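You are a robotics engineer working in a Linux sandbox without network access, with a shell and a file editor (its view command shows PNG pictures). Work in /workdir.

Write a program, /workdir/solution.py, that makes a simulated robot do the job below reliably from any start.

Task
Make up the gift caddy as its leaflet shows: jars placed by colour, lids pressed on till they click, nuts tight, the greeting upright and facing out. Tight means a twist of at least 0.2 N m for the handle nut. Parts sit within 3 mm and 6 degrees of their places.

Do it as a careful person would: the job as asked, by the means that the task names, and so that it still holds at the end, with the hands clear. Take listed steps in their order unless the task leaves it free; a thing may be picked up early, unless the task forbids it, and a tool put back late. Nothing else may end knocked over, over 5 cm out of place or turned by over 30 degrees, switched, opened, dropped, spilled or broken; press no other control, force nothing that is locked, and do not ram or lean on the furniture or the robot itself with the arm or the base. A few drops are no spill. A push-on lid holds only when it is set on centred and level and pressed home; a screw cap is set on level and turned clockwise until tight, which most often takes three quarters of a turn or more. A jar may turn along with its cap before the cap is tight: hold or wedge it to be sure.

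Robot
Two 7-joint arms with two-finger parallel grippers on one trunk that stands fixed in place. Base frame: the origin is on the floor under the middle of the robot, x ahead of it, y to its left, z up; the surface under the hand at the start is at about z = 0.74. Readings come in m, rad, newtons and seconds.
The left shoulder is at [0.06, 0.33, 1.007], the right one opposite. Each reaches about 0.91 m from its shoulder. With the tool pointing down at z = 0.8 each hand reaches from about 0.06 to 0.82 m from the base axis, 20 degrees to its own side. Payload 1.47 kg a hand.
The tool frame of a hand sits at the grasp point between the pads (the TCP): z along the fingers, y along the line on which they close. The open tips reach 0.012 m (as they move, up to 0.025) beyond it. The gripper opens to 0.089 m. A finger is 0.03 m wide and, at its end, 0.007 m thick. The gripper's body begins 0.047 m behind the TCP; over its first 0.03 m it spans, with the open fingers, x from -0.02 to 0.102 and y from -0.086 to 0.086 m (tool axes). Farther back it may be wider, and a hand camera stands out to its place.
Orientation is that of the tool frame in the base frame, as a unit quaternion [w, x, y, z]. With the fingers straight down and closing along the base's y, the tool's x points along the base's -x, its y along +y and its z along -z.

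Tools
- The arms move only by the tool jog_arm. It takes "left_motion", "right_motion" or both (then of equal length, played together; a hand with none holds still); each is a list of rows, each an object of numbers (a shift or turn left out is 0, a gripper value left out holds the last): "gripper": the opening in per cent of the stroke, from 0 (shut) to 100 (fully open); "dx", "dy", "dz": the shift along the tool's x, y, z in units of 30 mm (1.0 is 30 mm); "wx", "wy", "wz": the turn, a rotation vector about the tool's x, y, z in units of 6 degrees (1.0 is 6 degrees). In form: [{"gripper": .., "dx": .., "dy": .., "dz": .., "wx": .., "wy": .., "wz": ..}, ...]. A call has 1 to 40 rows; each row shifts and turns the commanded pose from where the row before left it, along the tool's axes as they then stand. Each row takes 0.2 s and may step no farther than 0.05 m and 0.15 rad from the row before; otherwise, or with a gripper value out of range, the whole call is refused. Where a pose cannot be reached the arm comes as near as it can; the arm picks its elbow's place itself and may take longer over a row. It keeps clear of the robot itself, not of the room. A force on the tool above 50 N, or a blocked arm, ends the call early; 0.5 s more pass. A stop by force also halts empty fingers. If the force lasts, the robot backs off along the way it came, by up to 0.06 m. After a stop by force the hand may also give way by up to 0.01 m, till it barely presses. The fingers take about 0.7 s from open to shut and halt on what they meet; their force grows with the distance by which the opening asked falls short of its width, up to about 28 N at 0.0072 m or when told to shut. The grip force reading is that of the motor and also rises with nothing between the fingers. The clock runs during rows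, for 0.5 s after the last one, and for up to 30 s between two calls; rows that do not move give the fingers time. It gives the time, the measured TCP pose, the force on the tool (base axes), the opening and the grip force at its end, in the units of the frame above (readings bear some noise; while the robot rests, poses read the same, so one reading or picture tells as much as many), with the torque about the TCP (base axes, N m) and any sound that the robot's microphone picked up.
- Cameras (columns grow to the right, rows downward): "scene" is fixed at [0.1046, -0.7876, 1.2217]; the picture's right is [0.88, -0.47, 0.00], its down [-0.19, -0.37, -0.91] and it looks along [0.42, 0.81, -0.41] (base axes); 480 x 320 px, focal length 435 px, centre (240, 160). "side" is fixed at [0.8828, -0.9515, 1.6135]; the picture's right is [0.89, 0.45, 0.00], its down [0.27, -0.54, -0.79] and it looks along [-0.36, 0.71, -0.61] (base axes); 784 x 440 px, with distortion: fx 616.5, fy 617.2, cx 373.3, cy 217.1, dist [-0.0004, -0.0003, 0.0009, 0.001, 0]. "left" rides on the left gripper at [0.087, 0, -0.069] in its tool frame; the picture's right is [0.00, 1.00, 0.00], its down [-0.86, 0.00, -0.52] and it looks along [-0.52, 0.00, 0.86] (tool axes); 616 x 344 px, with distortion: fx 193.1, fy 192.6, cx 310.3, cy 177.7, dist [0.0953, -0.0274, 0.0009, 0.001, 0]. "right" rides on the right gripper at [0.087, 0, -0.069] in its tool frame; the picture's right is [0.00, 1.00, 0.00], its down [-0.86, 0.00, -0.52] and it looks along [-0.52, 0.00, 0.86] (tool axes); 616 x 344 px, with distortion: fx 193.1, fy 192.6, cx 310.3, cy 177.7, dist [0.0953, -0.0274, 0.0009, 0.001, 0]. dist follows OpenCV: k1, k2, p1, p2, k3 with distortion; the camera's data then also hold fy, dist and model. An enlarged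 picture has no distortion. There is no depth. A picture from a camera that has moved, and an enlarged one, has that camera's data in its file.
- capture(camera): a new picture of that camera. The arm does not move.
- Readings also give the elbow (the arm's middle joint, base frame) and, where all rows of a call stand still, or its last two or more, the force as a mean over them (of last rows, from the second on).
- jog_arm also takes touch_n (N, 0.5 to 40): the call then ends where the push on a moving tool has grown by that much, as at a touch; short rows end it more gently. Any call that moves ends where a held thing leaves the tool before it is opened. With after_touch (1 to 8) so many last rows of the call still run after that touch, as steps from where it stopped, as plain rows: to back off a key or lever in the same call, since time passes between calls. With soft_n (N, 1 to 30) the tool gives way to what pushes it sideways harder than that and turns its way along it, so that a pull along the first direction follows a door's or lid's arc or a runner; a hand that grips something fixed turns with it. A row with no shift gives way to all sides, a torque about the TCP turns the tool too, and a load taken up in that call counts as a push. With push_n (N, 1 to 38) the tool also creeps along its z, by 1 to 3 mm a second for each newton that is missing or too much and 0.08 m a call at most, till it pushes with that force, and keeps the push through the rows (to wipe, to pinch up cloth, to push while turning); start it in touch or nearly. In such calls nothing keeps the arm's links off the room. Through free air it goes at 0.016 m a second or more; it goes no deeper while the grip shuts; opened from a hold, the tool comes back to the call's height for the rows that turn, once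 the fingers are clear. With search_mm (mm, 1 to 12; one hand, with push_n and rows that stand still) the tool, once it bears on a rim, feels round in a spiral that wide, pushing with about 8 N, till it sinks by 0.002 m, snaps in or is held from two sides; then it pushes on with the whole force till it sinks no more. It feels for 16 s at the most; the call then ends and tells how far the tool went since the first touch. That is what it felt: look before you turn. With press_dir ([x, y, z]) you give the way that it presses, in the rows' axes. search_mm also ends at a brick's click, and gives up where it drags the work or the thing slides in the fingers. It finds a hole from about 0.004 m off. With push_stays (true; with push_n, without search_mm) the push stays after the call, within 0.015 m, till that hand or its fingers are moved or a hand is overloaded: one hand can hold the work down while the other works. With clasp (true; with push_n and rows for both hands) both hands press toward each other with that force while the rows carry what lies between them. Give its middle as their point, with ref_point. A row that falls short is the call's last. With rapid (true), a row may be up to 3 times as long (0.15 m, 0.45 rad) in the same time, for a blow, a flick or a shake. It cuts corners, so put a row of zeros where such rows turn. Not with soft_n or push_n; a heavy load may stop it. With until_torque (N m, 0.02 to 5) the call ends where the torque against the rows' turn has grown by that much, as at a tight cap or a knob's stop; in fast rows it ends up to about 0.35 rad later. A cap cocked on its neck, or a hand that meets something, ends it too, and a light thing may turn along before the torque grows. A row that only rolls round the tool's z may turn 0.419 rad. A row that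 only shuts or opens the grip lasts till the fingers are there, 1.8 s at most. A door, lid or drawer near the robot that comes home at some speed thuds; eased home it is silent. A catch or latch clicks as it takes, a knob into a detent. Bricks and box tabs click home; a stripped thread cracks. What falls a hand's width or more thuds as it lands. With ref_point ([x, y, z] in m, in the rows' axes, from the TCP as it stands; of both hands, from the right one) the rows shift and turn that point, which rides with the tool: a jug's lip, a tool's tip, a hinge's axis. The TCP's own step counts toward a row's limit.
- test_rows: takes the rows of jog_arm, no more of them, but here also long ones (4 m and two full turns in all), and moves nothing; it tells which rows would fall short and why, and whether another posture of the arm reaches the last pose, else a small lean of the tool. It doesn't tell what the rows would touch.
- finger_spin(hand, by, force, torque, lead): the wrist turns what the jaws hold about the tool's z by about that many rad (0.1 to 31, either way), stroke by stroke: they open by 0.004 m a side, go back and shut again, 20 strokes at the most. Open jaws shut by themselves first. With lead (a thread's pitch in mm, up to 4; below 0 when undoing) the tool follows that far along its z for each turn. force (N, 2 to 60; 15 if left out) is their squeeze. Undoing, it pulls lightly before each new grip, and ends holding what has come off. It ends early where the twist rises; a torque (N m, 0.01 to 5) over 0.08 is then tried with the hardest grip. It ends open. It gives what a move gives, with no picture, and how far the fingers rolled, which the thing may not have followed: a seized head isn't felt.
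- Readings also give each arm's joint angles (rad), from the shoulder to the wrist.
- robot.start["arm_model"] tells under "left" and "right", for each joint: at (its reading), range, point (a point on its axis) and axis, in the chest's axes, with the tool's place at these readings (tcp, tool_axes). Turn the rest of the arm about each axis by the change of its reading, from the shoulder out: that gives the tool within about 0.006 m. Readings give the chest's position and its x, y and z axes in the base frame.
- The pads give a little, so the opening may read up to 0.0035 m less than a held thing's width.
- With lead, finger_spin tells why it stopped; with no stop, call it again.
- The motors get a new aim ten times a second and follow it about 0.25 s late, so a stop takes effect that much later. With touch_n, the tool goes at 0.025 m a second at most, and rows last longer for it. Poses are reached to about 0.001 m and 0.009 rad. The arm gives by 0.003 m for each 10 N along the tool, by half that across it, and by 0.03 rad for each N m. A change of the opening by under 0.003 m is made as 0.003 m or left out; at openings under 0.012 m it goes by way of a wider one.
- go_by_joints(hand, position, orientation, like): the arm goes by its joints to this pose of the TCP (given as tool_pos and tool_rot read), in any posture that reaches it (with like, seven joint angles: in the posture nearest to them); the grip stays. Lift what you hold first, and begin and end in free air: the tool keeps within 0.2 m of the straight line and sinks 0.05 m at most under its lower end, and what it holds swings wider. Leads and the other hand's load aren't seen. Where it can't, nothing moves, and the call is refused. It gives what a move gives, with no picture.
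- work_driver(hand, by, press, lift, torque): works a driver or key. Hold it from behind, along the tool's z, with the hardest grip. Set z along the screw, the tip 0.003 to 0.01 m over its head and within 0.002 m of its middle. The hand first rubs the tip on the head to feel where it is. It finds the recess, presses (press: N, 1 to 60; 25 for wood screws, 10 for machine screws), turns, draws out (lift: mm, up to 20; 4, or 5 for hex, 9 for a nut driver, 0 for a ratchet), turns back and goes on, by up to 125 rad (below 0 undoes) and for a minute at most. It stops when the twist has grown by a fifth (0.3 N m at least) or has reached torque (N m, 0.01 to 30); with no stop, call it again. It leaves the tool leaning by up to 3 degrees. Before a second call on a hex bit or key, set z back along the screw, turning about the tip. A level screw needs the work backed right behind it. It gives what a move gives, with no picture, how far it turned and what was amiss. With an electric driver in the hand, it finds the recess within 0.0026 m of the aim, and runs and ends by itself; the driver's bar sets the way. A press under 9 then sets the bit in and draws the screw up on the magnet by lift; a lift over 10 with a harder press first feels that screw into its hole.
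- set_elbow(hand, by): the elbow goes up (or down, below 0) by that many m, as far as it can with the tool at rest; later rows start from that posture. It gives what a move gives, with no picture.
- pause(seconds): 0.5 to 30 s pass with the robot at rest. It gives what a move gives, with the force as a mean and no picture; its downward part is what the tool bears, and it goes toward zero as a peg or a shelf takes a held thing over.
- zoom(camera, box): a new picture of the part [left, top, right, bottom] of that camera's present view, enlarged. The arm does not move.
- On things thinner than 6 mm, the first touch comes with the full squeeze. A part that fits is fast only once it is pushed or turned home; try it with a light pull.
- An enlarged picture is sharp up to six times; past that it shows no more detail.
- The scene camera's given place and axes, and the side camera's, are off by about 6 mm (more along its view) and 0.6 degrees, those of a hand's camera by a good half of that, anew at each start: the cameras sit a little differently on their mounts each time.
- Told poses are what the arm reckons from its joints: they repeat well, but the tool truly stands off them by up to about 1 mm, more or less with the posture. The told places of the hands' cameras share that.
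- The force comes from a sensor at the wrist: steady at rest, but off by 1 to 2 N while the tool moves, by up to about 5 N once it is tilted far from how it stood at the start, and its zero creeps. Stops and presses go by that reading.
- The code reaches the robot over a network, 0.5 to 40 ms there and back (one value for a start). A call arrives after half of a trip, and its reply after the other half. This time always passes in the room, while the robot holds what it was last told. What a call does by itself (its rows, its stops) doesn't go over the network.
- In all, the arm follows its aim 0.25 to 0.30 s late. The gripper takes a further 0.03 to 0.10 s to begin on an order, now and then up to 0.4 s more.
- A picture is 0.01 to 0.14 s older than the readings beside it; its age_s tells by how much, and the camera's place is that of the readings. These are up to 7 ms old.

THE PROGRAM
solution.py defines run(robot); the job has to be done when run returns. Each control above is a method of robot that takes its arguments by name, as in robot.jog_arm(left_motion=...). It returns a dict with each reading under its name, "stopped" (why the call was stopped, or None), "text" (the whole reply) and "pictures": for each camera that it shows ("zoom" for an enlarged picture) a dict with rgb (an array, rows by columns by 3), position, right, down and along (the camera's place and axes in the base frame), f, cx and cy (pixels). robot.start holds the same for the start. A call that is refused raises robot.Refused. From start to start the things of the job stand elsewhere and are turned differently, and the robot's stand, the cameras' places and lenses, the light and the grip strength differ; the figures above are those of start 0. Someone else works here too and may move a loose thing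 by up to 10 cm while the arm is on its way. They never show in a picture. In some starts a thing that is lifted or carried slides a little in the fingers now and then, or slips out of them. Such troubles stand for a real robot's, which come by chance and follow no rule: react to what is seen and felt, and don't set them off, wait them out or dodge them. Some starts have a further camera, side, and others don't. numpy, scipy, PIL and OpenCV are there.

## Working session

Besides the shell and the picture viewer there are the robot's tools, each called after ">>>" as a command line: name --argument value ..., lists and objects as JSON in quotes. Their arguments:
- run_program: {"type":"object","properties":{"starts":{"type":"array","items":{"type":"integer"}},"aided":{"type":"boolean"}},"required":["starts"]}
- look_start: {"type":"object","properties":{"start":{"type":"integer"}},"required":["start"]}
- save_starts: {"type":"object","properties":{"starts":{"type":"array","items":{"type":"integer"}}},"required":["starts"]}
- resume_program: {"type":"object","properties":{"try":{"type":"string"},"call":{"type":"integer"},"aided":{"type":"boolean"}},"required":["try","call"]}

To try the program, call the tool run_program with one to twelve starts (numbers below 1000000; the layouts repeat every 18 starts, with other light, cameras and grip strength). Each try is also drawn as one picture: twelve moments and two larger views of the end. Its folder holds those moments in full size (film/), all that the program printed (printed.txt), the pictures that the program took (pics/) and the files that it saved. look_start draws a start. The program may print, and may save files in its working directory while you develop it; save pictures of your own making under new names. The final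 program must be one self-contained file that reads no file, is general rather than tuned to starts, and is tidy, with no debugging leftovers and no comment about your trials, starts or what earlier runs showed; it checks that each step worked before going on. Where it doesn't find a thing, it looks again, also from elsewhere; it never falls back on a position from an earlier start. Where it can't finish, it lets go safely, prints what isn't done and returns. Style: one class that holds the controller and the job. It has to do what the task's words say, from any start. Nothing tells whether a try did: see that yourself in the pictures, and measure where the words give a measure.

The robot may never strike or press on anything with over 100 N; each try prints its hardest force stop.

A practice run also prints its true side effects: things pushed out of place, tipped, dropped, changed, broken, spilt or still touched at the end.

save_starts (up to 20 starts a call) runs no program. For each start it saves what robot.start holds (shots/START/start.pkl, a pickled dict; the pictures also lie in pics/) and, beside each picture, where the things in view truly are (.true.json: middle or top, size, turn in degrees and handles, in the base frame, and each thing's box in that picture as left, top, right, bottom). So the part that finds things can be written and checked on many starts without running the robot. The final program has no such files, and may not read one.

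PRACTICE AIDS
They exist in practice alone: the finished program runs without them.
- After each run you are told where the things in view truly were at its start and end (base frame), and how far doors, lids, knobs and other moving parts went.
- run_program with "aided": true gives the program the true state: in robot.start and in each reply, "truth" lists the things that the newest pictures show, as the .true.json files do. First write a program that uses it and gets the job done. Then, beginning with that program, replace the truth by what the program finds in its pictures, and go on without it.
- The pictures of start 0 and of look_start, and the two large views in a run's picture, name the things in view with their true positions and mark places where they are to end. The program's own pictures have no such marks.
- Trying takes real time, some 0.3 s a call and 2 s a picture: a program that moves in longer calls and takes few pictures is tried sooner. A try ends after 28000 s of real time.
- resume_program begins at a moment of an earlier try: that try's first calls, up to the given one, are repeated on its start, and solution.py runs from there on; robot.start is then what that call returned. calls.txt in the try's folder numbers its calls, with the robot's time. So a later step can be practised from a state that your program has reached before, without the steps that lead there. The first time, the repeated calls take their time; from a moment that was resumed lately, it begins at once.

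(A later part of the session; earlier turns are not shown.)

```bash
cd /workdir; cat src/p1_geom.py src/p2_parts.py
```

```text
"""Make up the gift caddy as its leaflet shows: dividers, jars, lids, bar, nuts and plaque.

Lengths are in metres, except in the tables of shapes, which are in millimetres.
A pose is a 4 x 4 matrix; a shape is a list of boxes and cylinders in the frame of its part.
"""
from collections import Counter
from contextlib import suppress
from functools import lru_cache, wraps
from itertools import islice, product
from types import SimpleNamespace as Record

import cv2
import numpy as np
from scipy.linalg import block_diag
from scipy.spatial import KDTree
from scipy.spatial.transform import Rotation

MM = 0.001
UP = np.array([0.0, 0.0, 1.0])


# ---------------------------------------------------------------- poses

def turn(vector):
    return cv2.Rodrigues(np.asarray(vector, float))[0]


def turns_of(vectors):
    return np.array([turn(vector) for vector in vectors]).reshape(-1, 3, 3)


def turn_vector(matrix):
    return Rotation.from_matrix(matrix[:3, :3]).as_rotvec()


def pose(position=(0, 0, 0), rotation=None):
    result = np.eye(4)
    result[:3, 3] = position
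    if rotation is not None:
        result[:3, :3] = rotation[:3, :3]
    return result


def spin(axis, degrees):
    """The pose that only turns about the x (0), y (1) or z (2) axis."""
    return pose(rotation=turn(np.eye(3)[axis] * np.radians(degrees)))


def inverse(frame):
    return pose(-frame[:3, :3].T @ frame[:3, 3], frame[:3, :3].T)


def carry(frame, points):
    return np.asarray(points) @ frame[:3, :3].T + frame[:3, 3]


def poses(positions, rotations):
    result = np.tile(np.eye(4), (len(positions), 1, 1))
    result[:, :3, 3], result[:, :3, :3] = positions, rotations
    return result


def nudge(six):
    return pose(six[:3], turn(six[3:]))


def lifted(frame, height):
    return pose(UP * height) @ frame


def unit(vector):
    return vector / np.maximum(np.linalg.norm(vector, axis=-1, keepdims=True), 1e-12)


def heading(frame):
    return np.degrees(np.arctan2(frame[1, 0], frame[0, 0]))


def lean(frame):
    return np.degrees(np.arccos(np.clip(frame[2, 2], -1, 1)))


def aimed(axis):
    """A pose at the origin whose z points along the axis."""
    return pose(rotation=Rotation.align_vectors(axis, UP)[0].as_matrix())


def blend(a, b, share):
    return pose(a[:3, 3] + share * (b[:3, 3] - a[:3, 3]),
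                a[:3, :3] @ turn(share * turn_vector(inverse(a) @ b)))


def angle_between(a, b):
    return np.arccos(np.clip(((a[:3, :3] * b[:3, :3]).sum() - 1) / 2, -1, 1))


def stride(a, b, step):
    """How many rows it takes from one pose to the other, at `step` metres or 0.12 rad a row."""
    return max(np.linalg.norm((a - b)[:3, 3]) / step, angle_between(a, b) / 0.12)


def straight(a, b, step):
    count = max(1, int(np.ceil(stride(a, b, step))))
    return [blend(a, b, (i + 1) / count) for i in range(count)]


# ---------------------------------------------------------------- shapes

def box(x, y, z):
    """A box between the given limits (mm) along each axis."""
    limits = np.array([x, y, z], float) * MM
    return Record(round=False, centre=limits.mean(1), half=np.abs(limits[:, 1] - limits[:, 0]) / 2)


def cylinder(radius, z, x=0.0, y=0.0):
    """An upright cylinder (mm)."""
    solid = box((x - radius, x + radius), (y - radius, y + radius), z)
    solid.round = True
    return solid


def rim(solid, margin):
    """Points whose convex hull is the solid with a margin round it."""
    signs = np.array(list(product((-1, 1), repeat=3)), float)
    if solid.round:
        signs = np.array([(np.cos(a), np.sin(a), z) for a in np.radians(range(0, 360, 20)) for z in (-1, 1)])
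    return solid.centre + signs * (solid.half + margin)


def distance_to(shape, points):
    """Signed distance from each point to the shape."""
    result = np.full(points.shape[:-1], np.inf)
    for solid in shape:
        off = points - solid.centre
        out = np.abs(off) - solid.half
        if solid.round:
            out = np.stack([np.hypot(off[..., 0], off[..., 1]) - solid.half[0], out[..., 2]], -1)
        result = np.minimum(result, np.linalg.norm(np.maximum(out, 0), axis=-1) + np.minimum(out.max(-1), 0))
    return result


def hides(shape, points, eye):
    """Which points the shape hides from the eye (both in the shape's frame). A solid that holds the eye hides nothing."""
    ray = eye - points
    ray[np.abs(ray) < 1e-9] = 1e-9
    hidden = np.zeros(len(points), bool)
    for solid in shape:
        off, half = points - solid.centre, solid.half - 0.1 * MM
        a, b = (-half - off) / ray, (half - off) / ray
        near, far = np.minimum(a, b).max(1), np.maximum(a, b).min(1)
        if solid.round:
            square = (ray[:, :2] ** 2).sum(1)
            middle = -(off[:, :2] * ray[:, :2]).sum(1) / square
            spread = middle ** 2 - ((off[:, :2] ** 2).sum(1) - half[0] ** 2) / square
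            root = np.sqrt(np.maximum(spread, 0))
            near, far = np.maximum(near, middle - root), np.minimum(far, middle + root)
        hidden |= (near < far) & (far > 0) & (far < 1)
    return hidden


def sharp_edges(shape, step):
    """Points along the shape's outer edges, and the edges' directions."""
    points, tangents, first, second = [], [], [], []
    for solid in shape:
        if solid.round:
            angle = np.linspace(0, 2 * np.pi, max(16, int(2 * np.pi * solid.half[0] / step)), endpoint=False)
            outward = np.stack([np.cos(angle), np.sin(angle), 0 * angle], 1)
            for side in (-1, 1):
                points.append(solid.centre + outward * solid.half[0] + side * solid.half[2] * UP)
                tangents.append(np.cross(UP, outward))
                first.append(outward)
                second.append(np.tile(side * UP, (len(angle), 1)))
            continue
        for axis, s, t in product(range(3), (-1, 1), (-1, 1)):
            along, a, b = np.roll(np.eye(3), -axis, 0)
            count = max(3 if step < 2 * MM else 1, int(2 * solid.half[axis] / step))
            share = (np.arange(count)[:, None] + 0.5) / count * 2 - 1
            points.append(solid.centre + (share * along + s * a + t * b) * solid.half)
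            for table, row in ((tangents, along), (first, s * a), (second, t * b)):
                table.append(np.tile(row, (count, 1)))
    points, tangents, first, second = map(np.vstack, (points, tangents, first, second))
    free = np.ones(len(points), bool)
    for s, t in ((1, 1), (1, -1), (-1, 1)):
        free &= distance_to(shape, points + 0.2 * MM * (s * first + t * second)) > 0
    return points[free], tangents[free]


def outline(shape, eye, step):
    """Points along the sides of the shape's cylinders as the eye sees them."""
    points = [np.zeros((0, 3))]
    for solid in shape:
        off = eye - solid.centre
        reach = np.hypot(off[0], off[1])
        if solid.round and reach > 1.2 * solid.half[0]:
            count = max(1, int(2 * solid.half[2] / step))
            heights = ((np.arange(count)[:, None] + 0.5) / count * 2 - 1) * solid.half[2]
            for side in (-1, 1):
                angle = np.arctan2(off[1], off[0]) + side * np.arccos(solid.half[0] / reach)
                points.append(solid.centre + solid.half[0] * np.array([np.cos(angle), np.sin(angle), 0]) + heights * UP)
    points = np.vstack(points)
    return points, np.tile(UP, (len(points), 1))


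def faces(solid, counts, top=True):
    """Points spread over a solid's sides and top, each in a row with the face's normal there."""
    rows = [(np.arange(count) + 0.5) / count * 2 - 1 for count in counts]
    if solid.round:
        ring = [np.array([np.cos(a), np.sin(a), 0]) for a in np.pi * rows[0]]
        found = [(out + z * UP, out) for out in ring for z in rows[2]]
        found += [(r * out + UP, UP) for out in ring for r in (0.45, 0.8) if top]
    else:
        found = [(np.insert(place, axis, side), side * np.eye(3)[axis]) for axis in range(3) for side in (-1, 1)
                 for place in product(*(row for i, row in enumerate(rows) if i != axis))]
    return np.array([(*(solid.centre + place * solid.half), *normal) for place, normal in found], np.float32)


def fringe(solid, counts, margin):
    """Points that show beside a solid, `margin` mm off its sides, each with the way from which it is seen so."""
    sides = [row for row in faces(solid, (*counts[:2], 1)) if not row[5]]
    return np.array([(*(row[:3] + row[3:] * margin * MM + side * solid.half[2] * UP), *unit(0.4 * UP - side * row[3:]))
                     for row in sides for side in (-1, 1)], np.float32)


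def model(shape, drawn=None, step=3.0, painted=(), beside=()):
    """What is known of a kind of thing: its bulk, the shape whose edges show in pictures, and where its colours do and don't."""
    drawn = shape if drawn is None else drawn
    low = np.min([solid.centre - solid.half for solid in shape], 0)
    high = np.max([solid.centre + solid.half for solid in shape], 0)
    return Record(shape=shape, drawn=drawn, step=step * MM, edges=sharp_edges(drawn, step * MM),
                  hull=sharp_edges(shape, max(step, 5.0) * MM)[0], middle=(low + high) / 2, half=(high - low) / 2,
                  corners=np.array(list(product(*zip(low, high)))), painted=painted, beside=beside)


def gap(mover, frame, obstacles, enough=0.03):
    """The least distance from a model at this pose to the obstacles (model, pose), up to `enough`."""
    least = enough
    for other, place in obstacles:
        there = inverse(place) @ frame
        if (np.abs(carry(there, mover.middle) - other.middle) - other.half - np.abs(there[:3, :3]) @ mover.half).max() > least:
            continue
        for points, solid, change in ((mover.hull, other, there), (other.hull, mover, inverse(there))):
            points = carry(change, points)
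            points = points[(np.abs(points - solid.middle) < solid.half + max(least, 0)).all(1)]
            if len(points):
                least = min(least, distance_to(solid.shape, points).min())
    return least


# The caddy's frame: origin under the middle of the tray, x from the plaque's side to the back, z up.
FLOOR, POST_TOP, STUD_TOP, STUD_Y, RIB_Y = 8.0, 124.5, 146.0, 108.0, 34.0


def caddy_shape():
    shape = [box((-73, 73), (-112, 112), (0, FLOOR)), box((-81, -73), (-40, 40), (6.7, 9.7))]
    for s in (-1, 1):
        shape += [box((s * 67.1, s * 72.9), (-112, 112), (0, 36)), box((-67.1, 67.1), (s * 100.1, s * 112), (0, 36)),
                  box((-15.8, 15.8), (s * 103.8, s * 111.9), (36, POST_TOP)),
                  cylinder(2.7, (POST_TOP, STUD_TOP), y=s * STUD_Y),
                  box((-81, -78.1), (s * 30.3, s * 40), (9.7, 36.4)), box((-78.1, -72.9), (s * 35.6, s * 40), (9.7, 36.4))]
        for t in (-1, 1):
            shape.append(box((t * 2.75, t * 6.15), (s * 95.3, s * 100.1), (FLOOR, 32.4)))
            shape += [box((s * 62.3, s * 67.1), (y + t * 2.75, y + t * 6.15), (FLOOR, 32.4)) for y in (-RIB_Y, RIB_Y)]
    return shape


def plate_shape(length, height, notches=(), notch_z=(0, 0)):
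    """An upright plate, 4 mm thick along x."""
    rest = (0, notch_z[0]) if notch_z[0] else (notch_z[1], height)
    limits = [-length / 2, *(y + side for y in notches for side in (-2.5, 2.5)), length / 2]
    return [box((-2, 2), limits[i:i + 2], rest if i % 2 else (0, height)) for i in range(len(limits) - 1)]


def rack_shape(spacing):
    return [box((s * 2.6, s * 10.6), (t * spacing - 6, t * spacing + 6), (0, 8)) for s in (-1, 1) for t in (-1, 1)]


def tip_reach(width):
    """How far the finger tips reach beyond the TCP at this opening; they swing on links of 55 mm."""
    return np.sqrt(0.055 ** 2 - (width / 2 - 0.0089) ** 2) - 0.030


@lru_cache(maxsize=None)
def hand_model(width_mm):
    tip, pad = tip_reach(width_mm * MM) / MM, width_mm / 2
    shape = [box((-24, 32), (-53, 53), (-80, -46)), box((-38, 38), (-53, 53), (-150, -80)),
             cylinder(48, (-200, -150)), cylinder(80, (-300, -200)), box((-59, -30), (-17, 17), (-121, -77)),
             box((74, 109), (-13, 13), (-100, -66)), box((37, 85), (-7, 7), (-126, -86))]
    for s in (-1, 1):
        shape += [box((-16, 16), (s * pad, s * (pad + 6.5)), (tip - 42, tip)),
                  box((-10, 10), (s * (pad + 6.5), s * (pad + 12.5)), (tip - 42, tip - 7)),
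                  box((-16, 16), (s * pad, s * (pad + 17)), (-60, tip - 39)),
                  box((-9, 9), (s * (pad + 17), s * (pad + 32)), (-85, tip - 45)),
                  box((-9, 9), (s * (pad + 32), s * (54 + 0.38 * width_mm)), (-90, tip - 53))]
    return model(shape, step=6)


def hand_at(width):
    return hand_model(round(width / MM))


BOARD_TOP, TABLE_TOP = 0.752, 0.740
LABEL_Z = (17.2, 43.3)


def plain(solid, counts, margin, step, colour, around=None, shape=None, holes=()):
    """The model of a thing that has one colour all over. A hole is drawn as a flat disc."""
    shape = shape or [solid]
    return model(shape, shape + list(holes), step, painted=[(colour, faces(solid, counts))],
                 beside=[(around or colour, fringe(solid, counts, margin))])


def front(ys, zs, x=0):
    """Points (mm) on a face that looks along -x, each in a row with that normal."""
    return np.array([(x * MM, y * MM, z * MM, -1, 0, 0) for y in ys for z in zs], np.float32)


def leaflet_model():
    """The leaflet's sheet, known by the two dark pictures in its lowest row."""
    return model([box((0, 4), (-210, 210), (z, z + 30)) for z in range(0, 330, 30)], step=10,
                 painted=[("warm", front((-140, -120, -100, -80, -60, 75, 95, 115), (30, 45, 60, 72)))],
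                 beside=[("warm", np.vstack([front((-190, -170, -30, 0, 30, 165, 190), (20, 45, 70)),
                                             front(range(-180, 181, 40), (3, 96))]))])


def jar_model(colour):
    """A jar's glass hardly shows, so it is known by its label and its rolls."""
    label = cylinder(26.1, LABEL_Z)
    rolls = faces(cylinder(21, (0, 57)), (9, 1, 0))
    return model([cylinder(26, (0, 49.5)), cylinder(23.5, (49.5, 59.5))], [label], 1.5,
                 painted=[(colour, faces(label, (18, 1, 4), top=False)), (colour + " rolls", rolls)])


JARS = ("yellow jar", "green jar", "orange jar")
PLATES = ("short divider", "long divider", "plaque")
MODELS = {
    "board": plain(box((-170, 170), (-378, 378), (-12, 0)), (9, 20, 1), 10, 8, "warm", "tan"),
    "caddy": plain(box((-73, 73), (-112, 112), (0, 36)), (7, 10, 1), 9, 2.5, "brown", shape=caddy_shape()),
    "leaflet": leaflet_model(),
    "holder": plain(box((-81, -73), (-40, 40), (7, 10)), (2, 12, 1), 10, 3, "brass"),
    "short divider": model(plate_shape(132.6, 36, [0], (18, 36)), step=1.5),
    "long divider": model(plate_shape(198, 36, [-RIB_Y, RIB_Y], (0, 18.5)), step=1.5),
    "plaque": plain(plate_shape(70, 44)[0], (1, 6, 4), 5, 1.5, "red"),
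    **{kind: jar_model(kind.split()[0]) for kind in JARS},
    "lid": plain(cylinder(27, (0, 14)), (12, 1, 1), 5, 1.5, "red", holes=[cylinder(24.7, (-0.25, 1))]),
    "bar": plain(box((-12, 12), (-121, 121), (0, 12)), (2, 14, 1), 6, 1.5, "brown",
                 holes=[cylinder(3.5, (-0.25, 12.25), y=y) for y in (-STUD_Y, STUD_Y)]),
    "nut": plain(cylinder(13.8, (4, 14)), (10, 1, 2), 4, 1.0, "brass", shape=[cylinder(13.8, (4, 14)), cylinder(8.8, (0, 4))],
                 holes=[cylinder(3.4, (-0.25, 14.25))]),
}

# Where a thing bears print, and where it bears less or none: a label's large letters stand toward the jar's mouth,
# and the greeting has a short line over a long one.
PRINT = {
    **dict.fromkeys(JARS, [faces(cylinder(26.1, z), (72, 1, 6), top=False) for z in ((31, 39), (21, 29))]),
    "plaque": [np.vstack([front(range(-21, 22), range(16, 20), -2), front(range(-12, 13), range(26, 30), -2)]),
               np.vstack([front([*range(-22, -16), *range(17, 23)], range(25, 30), -2),
                          -front(range(-21, 22, 2), range(-29, -15, 2), -2)])],
}

# In the board's frame: the table; the partition, shelf, cabinet and walls round it; the racks and the plates that they hold.
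TABLE = model([box((-198, 600), (-412, 870), (-40, -12))], step=40)
ROOM = [box((-1500, -337), (464, 515), (-752, 350)), box((-238, 700), (678, 900), (545, 900)),
        box((240, 700), (-420, 900), (586, 1200)), box((-2000, 700), (870, 1000), (-752, 2000)),
        box((600, 700), (-2000, 1000), (-752, 2000))]
RACKS = [(kind, pose((x * MM, y * MM, 0)), model(rack_shape(spacing))) for kind, x, y, spacing in (
    ("short divider", -4.5, -240, 46.5), ("short divider", 60.5, -240, 46.5),
    ("long divider", 125.5, -260, 70), ("plaque", -79.5, -200, 21.5))]

# The ranges of hue (degrees) and saturation that make up each colour, after the white balance.
COLOURS = {
    "warm": [(-30, 65, 0.2, 1)],
    "tan": [(25, 42, 0.22, 0.6)],
    "brown": [(-20, 23, 0.12, 0.62), (8, 25, 0.62, 1)],
    "red": [(-30, 7, 0.3, 1), (-45, -2, 0.08, 0.3)],
    "brass": [(35, 64, 0.55, 1)],
    "yellow": [(36, 50, 0.68, 1)],
    "orange": [(14, 27, 0.76, 1)],
    "green": [(75, 150, 0.28, 1)],
    "yellow rolls": [(24, 35, 0.55, 1)],
    "orange rolls": [(10, 23, 0.55, 1)],
    "green rolls": [(41, 66, 0.36, 0.75)],
}

# The hand camera as it is told to sit in the tool's frame, and a tool that points straight down.
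MOUNT = pose((0.087, 0, -0.069), np.array([[0, 1, 0], [-0.8558, 0, -0.5173], [-0.5173, 0, 0.8558]]).T)
MOUNT[:3, :3] = Rotation.from_matrix(MOUNT[:3, :3]).as_matrix()
DOWN = spin(1, 180)
STROKE = 0.0888
FULL_STRETCH = 0.645
HANDS = ("left", "right")
OTHER = {"left": "right", "right": "left"}
SIDE = {"left": 1, "right": -1}
SWINGS = (0.0, -0.4, 0.4, -0.8, 0.8)
SAFE_Z = BOARD_TOP + 0.165
NARROW, WIDE = 0.007, 0.012  # The fingers' slack in and outside the caddy.
APPROACH = 0.06  # How far from a held thing the other hand lines up with it.
SEARCH = ((0, 0), (0, 0), (0, 1), (0, -1), (1, 0), (-1, 0), (0, 2), (0, -2))  # The shifts (mm) to try if it won't go in.
ROUND = (*JARS, "lid", "nut")
FASTENED = ("lid", "nut")
LEAD = 1.0 * MM  # The pitch of the studs' thread.


def at(x, y, z, yaw=0):
    return pose(np.array([x, y, z]) * MM) @ spin(2, yaw)


# The leaflet's steps: each part's kind, its place in the caddy's frame, and how far (mm) it slides down into it.
CELLS = [(kind, x, y) for kind, y in zip(JARS, (68, 0, -68)) for x in (-34.3, 34.3)]
STEPS = [
    [("short divider", at(0, y, FLOOR, 90), 28) for y in (RIB_Y, -RIB_Y)],
    [("long divider", at(0, 0, FLOOR), 36)],
    [(kind, at(x, y, FLOOR), 36) for kind, x, y in CELLS],
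    [("lid", at(0, 0, 50), 10) for _ in CELLS],
    [("bar", at(0, 0, POST_TOP), STUD_TOP - POST_TOP)],
    [("nut", at(0, y, POST_TOP + 12), STUD_TOP - POST_TOP - 12) for y in (STUD_Y, -STUD_Y)],
    [("plaque", at(-75.55, 0, 9.7), 27)],
]


# ---------------------------------------------------------------- grasps

def flip(kind, axis):
    """The half turn about an axis through the thing's middle."""
    return pose(MODELS[kind].middle) @ spin(axis, 180) @ pose(-MODELS[kind].middle)


@lru_cache(maxsize=None)
def symmetries(kind):
    """The turns that leave a thing as it was."""
    turns = [spin(2, yaw) for yaw in range(0, 360, 10 if kind in ROUND else 360 if kind == "plaque" else 180)]
    return turns + [turned @ flip(kind, 1) for turned in turns if kind == "bar"]


def likenesses(kind):
    """The turns that leave a thing's bulk as it was, but not the thing: where its notch, mouth or greeting lies."""
    return [pose()] + [flip(kind, axis) for axis in {"plaque": (0, 1, 2), "bar": ()}.get(kind, (1,))]


def misplacement(kind, frame, goal):
    """How far, sideways and in height, the thing's farthest corner is from where it belongs."""
    points = MODELS[kind].corners * ((0, 0, 1) if kind in ROUND else 1)
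    offs = [carry(frame @ turned, points) - carry(goal, points) for turned in symmetries(kind)]
    off = min(offs, key=np.linalg.norm)
    return np.linalg.norm(off[:, :2], axis=1).max(), np.abs(off[:, 2]).max()


def pinches(kind):
    """The ways to pinch a thing across its x, and across its z with its x turned up.

    Each is (offset along its y, height of the finger tips, tilt about the line on which they close,
    further depth, cost), in mm and degrees. In the second list the heights count from the thing's middle.
    """
    def both(values):
        return sorted({side * value for value in values for side in (-1, 1)})

    def corner(tilt):
        return 16 * abs(np.sin(np.radians(tilt)))

    if kind in JARS:
        ways = ((39, 0, 0, 0), (42, 10, 0, 1), (33, 20, 0, 2), (29, 32, 3, 3), (29, 45, 7, 3.5), (28, 56, 9, 4),
                (28, 75, 12, 3.5), (28, 90, 14, 3), (28, 90, 8, 5), (17, 90, 14, 4))
        return [(0, height, tilt, depth, cost) for height, size, depth, cost in ways for tilt in both([size])], \
            [(0, 0, 0, 0, 5), (0, 13, 0, 0, 7)]
    if kind in ("lid", "nut"):
        ways = [(0, 3, 0, 0, 0), (0, 5, 0, 0, 0.3), (0, 8, 0, 0, 2)]
        ways += [(0, 2 + corner(tilt), tilt, 0, abs(tilt) / 12) for tilt in both((10, 20))]
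        ways += [(6 * np.sign(tilt), 2 + corner(tilt), tilt, 0, 4) for tilt in both((35, 50))]
        return ways + [(0, 7, tilt, 9, 3 + (90 - abs(tilt)) / 30) for tilt in both((65, 90))], []
    if kind == "bar":
        return [(offset, height + corner(tilt), tilt, 0, abs(tilt) / 15 + abs(abs(offset) - 40) / 30 + height / 8)
                for offset in both((0, 40, 70, 95)) for height, tilts in ((2.5, (0, 10, 20)), (6, (0,))) for tilt in both(tilts)], \
            [(offset, -8 + corner(tilt), tilt, 0, 1 + abs(tilt) / 15 + abs(offset) / 60)
             for offset in both((0, 40, 80)) for tilt in both((0, 20))]
    offsets = both({"short divider": (0, 20, 38, 56), "long divider": (0, 10, 50, 66, 88), "plaque": (0, 15, 31)}[kind])
    if kind == "plaque":
        ways = [(offset, 36.5 + abs(tilt) / 6, tilt, 0, abs(tilt) / 15) for offset in (-31, 31) for tilt in both((0, 12))]
        ways += [(offset, 28, tilt, 0, 2 + abs(tilt) / 15) for offset in offsets for tilt in both((0, 25))]
    else:
        ways = [(offset, 19, tilt, 0, abs(tilt) / 15 + abs(offset) / 30) for offset in offsets for tilt in both((0, 13, 25, 36))]
        ways += [(offset, 27, 0, 0, 2 + abs(offset) / 30) for offset in offsets]
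    return ways, [(offset, height + corner(tilt), tilt, 0, 1.5 + height / 6 + abs(tilt) / 15 + abs(offset) / 60)
                  for offset in offsets for height, tilt in ((-7, 0), (-1, 0), (-7, -20), (-7, 20))]


@lru_cache(maxsize=None)
def grasps(kind):
    """The ways to hold a thing, best first: the tool's pose in the thing's frame, and the width between the pads."""
    model, found = MODELS[kind], []
    for axis, origin, ways in zip((0, 2), (pose(), pose(model.middle) @ spin(1, 90)), pinches(kind)):
        width = 2 * model.half[axis]
        for offset, height, tilt, depth, cost in ways:
            frame = origin @ at(0, offset, height, 90) @ spin(1, tilt) @ DOWN @ pose((0, 0, depth * MM - tip_reach(width)))
            if gap(hand_at(width + WIDE), frame, [(model, pose())]) > 0.004:
                found += [Record(frame=turned @ frame, width=width, cost=cost) for turned in likenesses(kind)]
    return sorted(found, key=lambda grasp: grasp.cost)


# ---------------------------------------------------------------- room to move

def lowest(bodies, frame):
    """The height of the lowest point of the bodies (model, pose in the tool's frame) with the tool at this pose."""
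    return min(carry(frame @ place, body.hull)[:, 2].min() for body, place in bodies)


def skyline(obstacles):
    """A function that tells how far some points must rise to pass over the obstacles and the board with room to spare."""
    corner, cell = np.array([-0.3, -1.0]), 0.004
    heights = np.full((550, 450), BOARD_TOP, np.float32)
    solids = [carry(frame, rim(solid, 0)) for other, frame in obstacles for solid in other.shape]
    for points in sorted(solids, key=lambda points: points[:, 2].max()):
        cells = np.round((points[:, :2] - corner) / cell).astype(np.int32)
        cv2.fillConvexPoly(heights, cv2.convexHull(cells), max(float(points[:, 2].max()), BOARD_TOP))
    heights = cv2.dilate(heights, cv2.getStructuringElement(cv2.MORPH_ELLIPSE, (7, 7))) + 0.018

    def wanting(points):
        cells = np.clip(np.round((points[..., :2] - corner) / cell).astype(int), 0, (449, 549))
        return (heights[cells[..., 1], cells[..., 0]] - points[..., 2]).max(-1)

    return wanting


# ---------------------------------------------------------------- the arms' joints

def arm_chain(told, chest):
    """The arm's joint axes and tool pose with all joints at zero, in the base frame."""
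    points, axes = carry(chest, told["point"]), unit(np.array(told["axis"]) @ chest[:3, :3].T)
    tool = chest @ pose(told["tcp"], Rotation.from_matrix(np.array(told["tool_axes"]).T).as_matrix())
    for i, angle in enumerate(told["at"]):
        back = pose(points[i]) @ pose(rotation=turn(-angle * axes[i])) @ pose(-points[i])
        points[i + 1:], axes[i + 1:], tool = carry(back, points[i + 1:]), axes[i + 1:] @ back[:3, :3].T, back @ tool
    return Record(points=points, axes=axes, tool=tool, limits=np.array(told["range"]))


def forward(chain, angles):
    """The tool's pose, and each joint's point and axis, at these joint angles."""
    rotation, shift, points, axes = np.eye(3), np.zeros(3), [], []
    for point, axis, angle in zip(chain.points, chain.axes, angles):
        points.append(rotation @ point + shift)
        axes.append(rotation @ axis)
        rotation = rotation @ turn(axis * angle)
        shift = points[-1] - rotation @ point
    return pose(shift, rotation) @ chain.tool, np.array(points), np.array(axes)


def stretch(chain, goal):
    """How far the wrist's last bend lies from the shoulder with the tool at this pose."""
    wrist = carry(goal, (0, 0, -0.247)) - chain.points[0]
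    return np.linalg.norm(wrist - 0.076 * unit(wrist - (wrist @ goal[:3, 2]) * goal[:3, 2]))


def arm_clear(chain, angles, board):
    """Whether the arm keeps well off the room at these joint angles."""
    tool, points, _ = forward(chain, angles)
    shoulder, elbow, wrist, flange = points[[1, 3, 5, 6]]
    spots = [(shoulder + elbow) / 2, elbow, (elbow + wrist) / 2, wrist, flange, tool[:3, 3], (tool @ MOUNT)[:3, 3]]
    return board is None or (distance_to(ROOM, carry(inverse(board), spots)) > (0.08, 0.135, 0.11, 0.1, 0.08, 0.08, 0.05)).all()


def joints_for(chain, goal, swing=0.0):
    """Joint angles that reach the pose with some travel to spare, or None. The elbow is up, and aside by the swing."""
    if not 0.15 < stretch(chain, goal) < FULL_STRETCH:
        return None
    wrist = carry(goal, (0, 0, -0.247)) - chain.points[0]
    sense = chain.axes[0][2]
    angles = np.array([sense * np.arctan2(wrist[1], wrist[0]), 0.2, swing, 1.6, 0, 1.3, 0])
    left_over = inverse(forward(chain, angles)[0]) @ goal
    angles[6] = sense * np.radians(heading(left_over))
    for _ in range(25):
        tool, points, axes = forward(chain, angles)
        miss = np.r_[goal[:3, 3] - tool[:3, 3], 0.3 * cv2.Rodrigues(goal[:3, :3] @ tool[:3, :3].T)[0].ravel()]
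        if np.linalg.norm(miss) < 2e-4:
            angles[6] = (angles[6] + np.pi) % (2 * np.pi) - np.pi
            spare = np.minimum(angles - chain.limits[:, 0], chain.limits[:, 1] - angles)
            sound = spare.min() > 0.25 and angles[3] > 0.68 and angles[5] > 0.25 and abs(angles[0]) < 1.5
            return angles if sound else None
        slopes = np.vstack([np.cross(axes, tool[:3, 3] - points).T, 0.3 * axes.T])
        slopes[:, 2] = 0
        change = slopes.T @ np.linalg.solve(slopes @ slopes.T + 1e-4 * np.eye(6), miss)
        angles = angles + change * min(1, 0.5 / np.abs(change).max())
    return None
```

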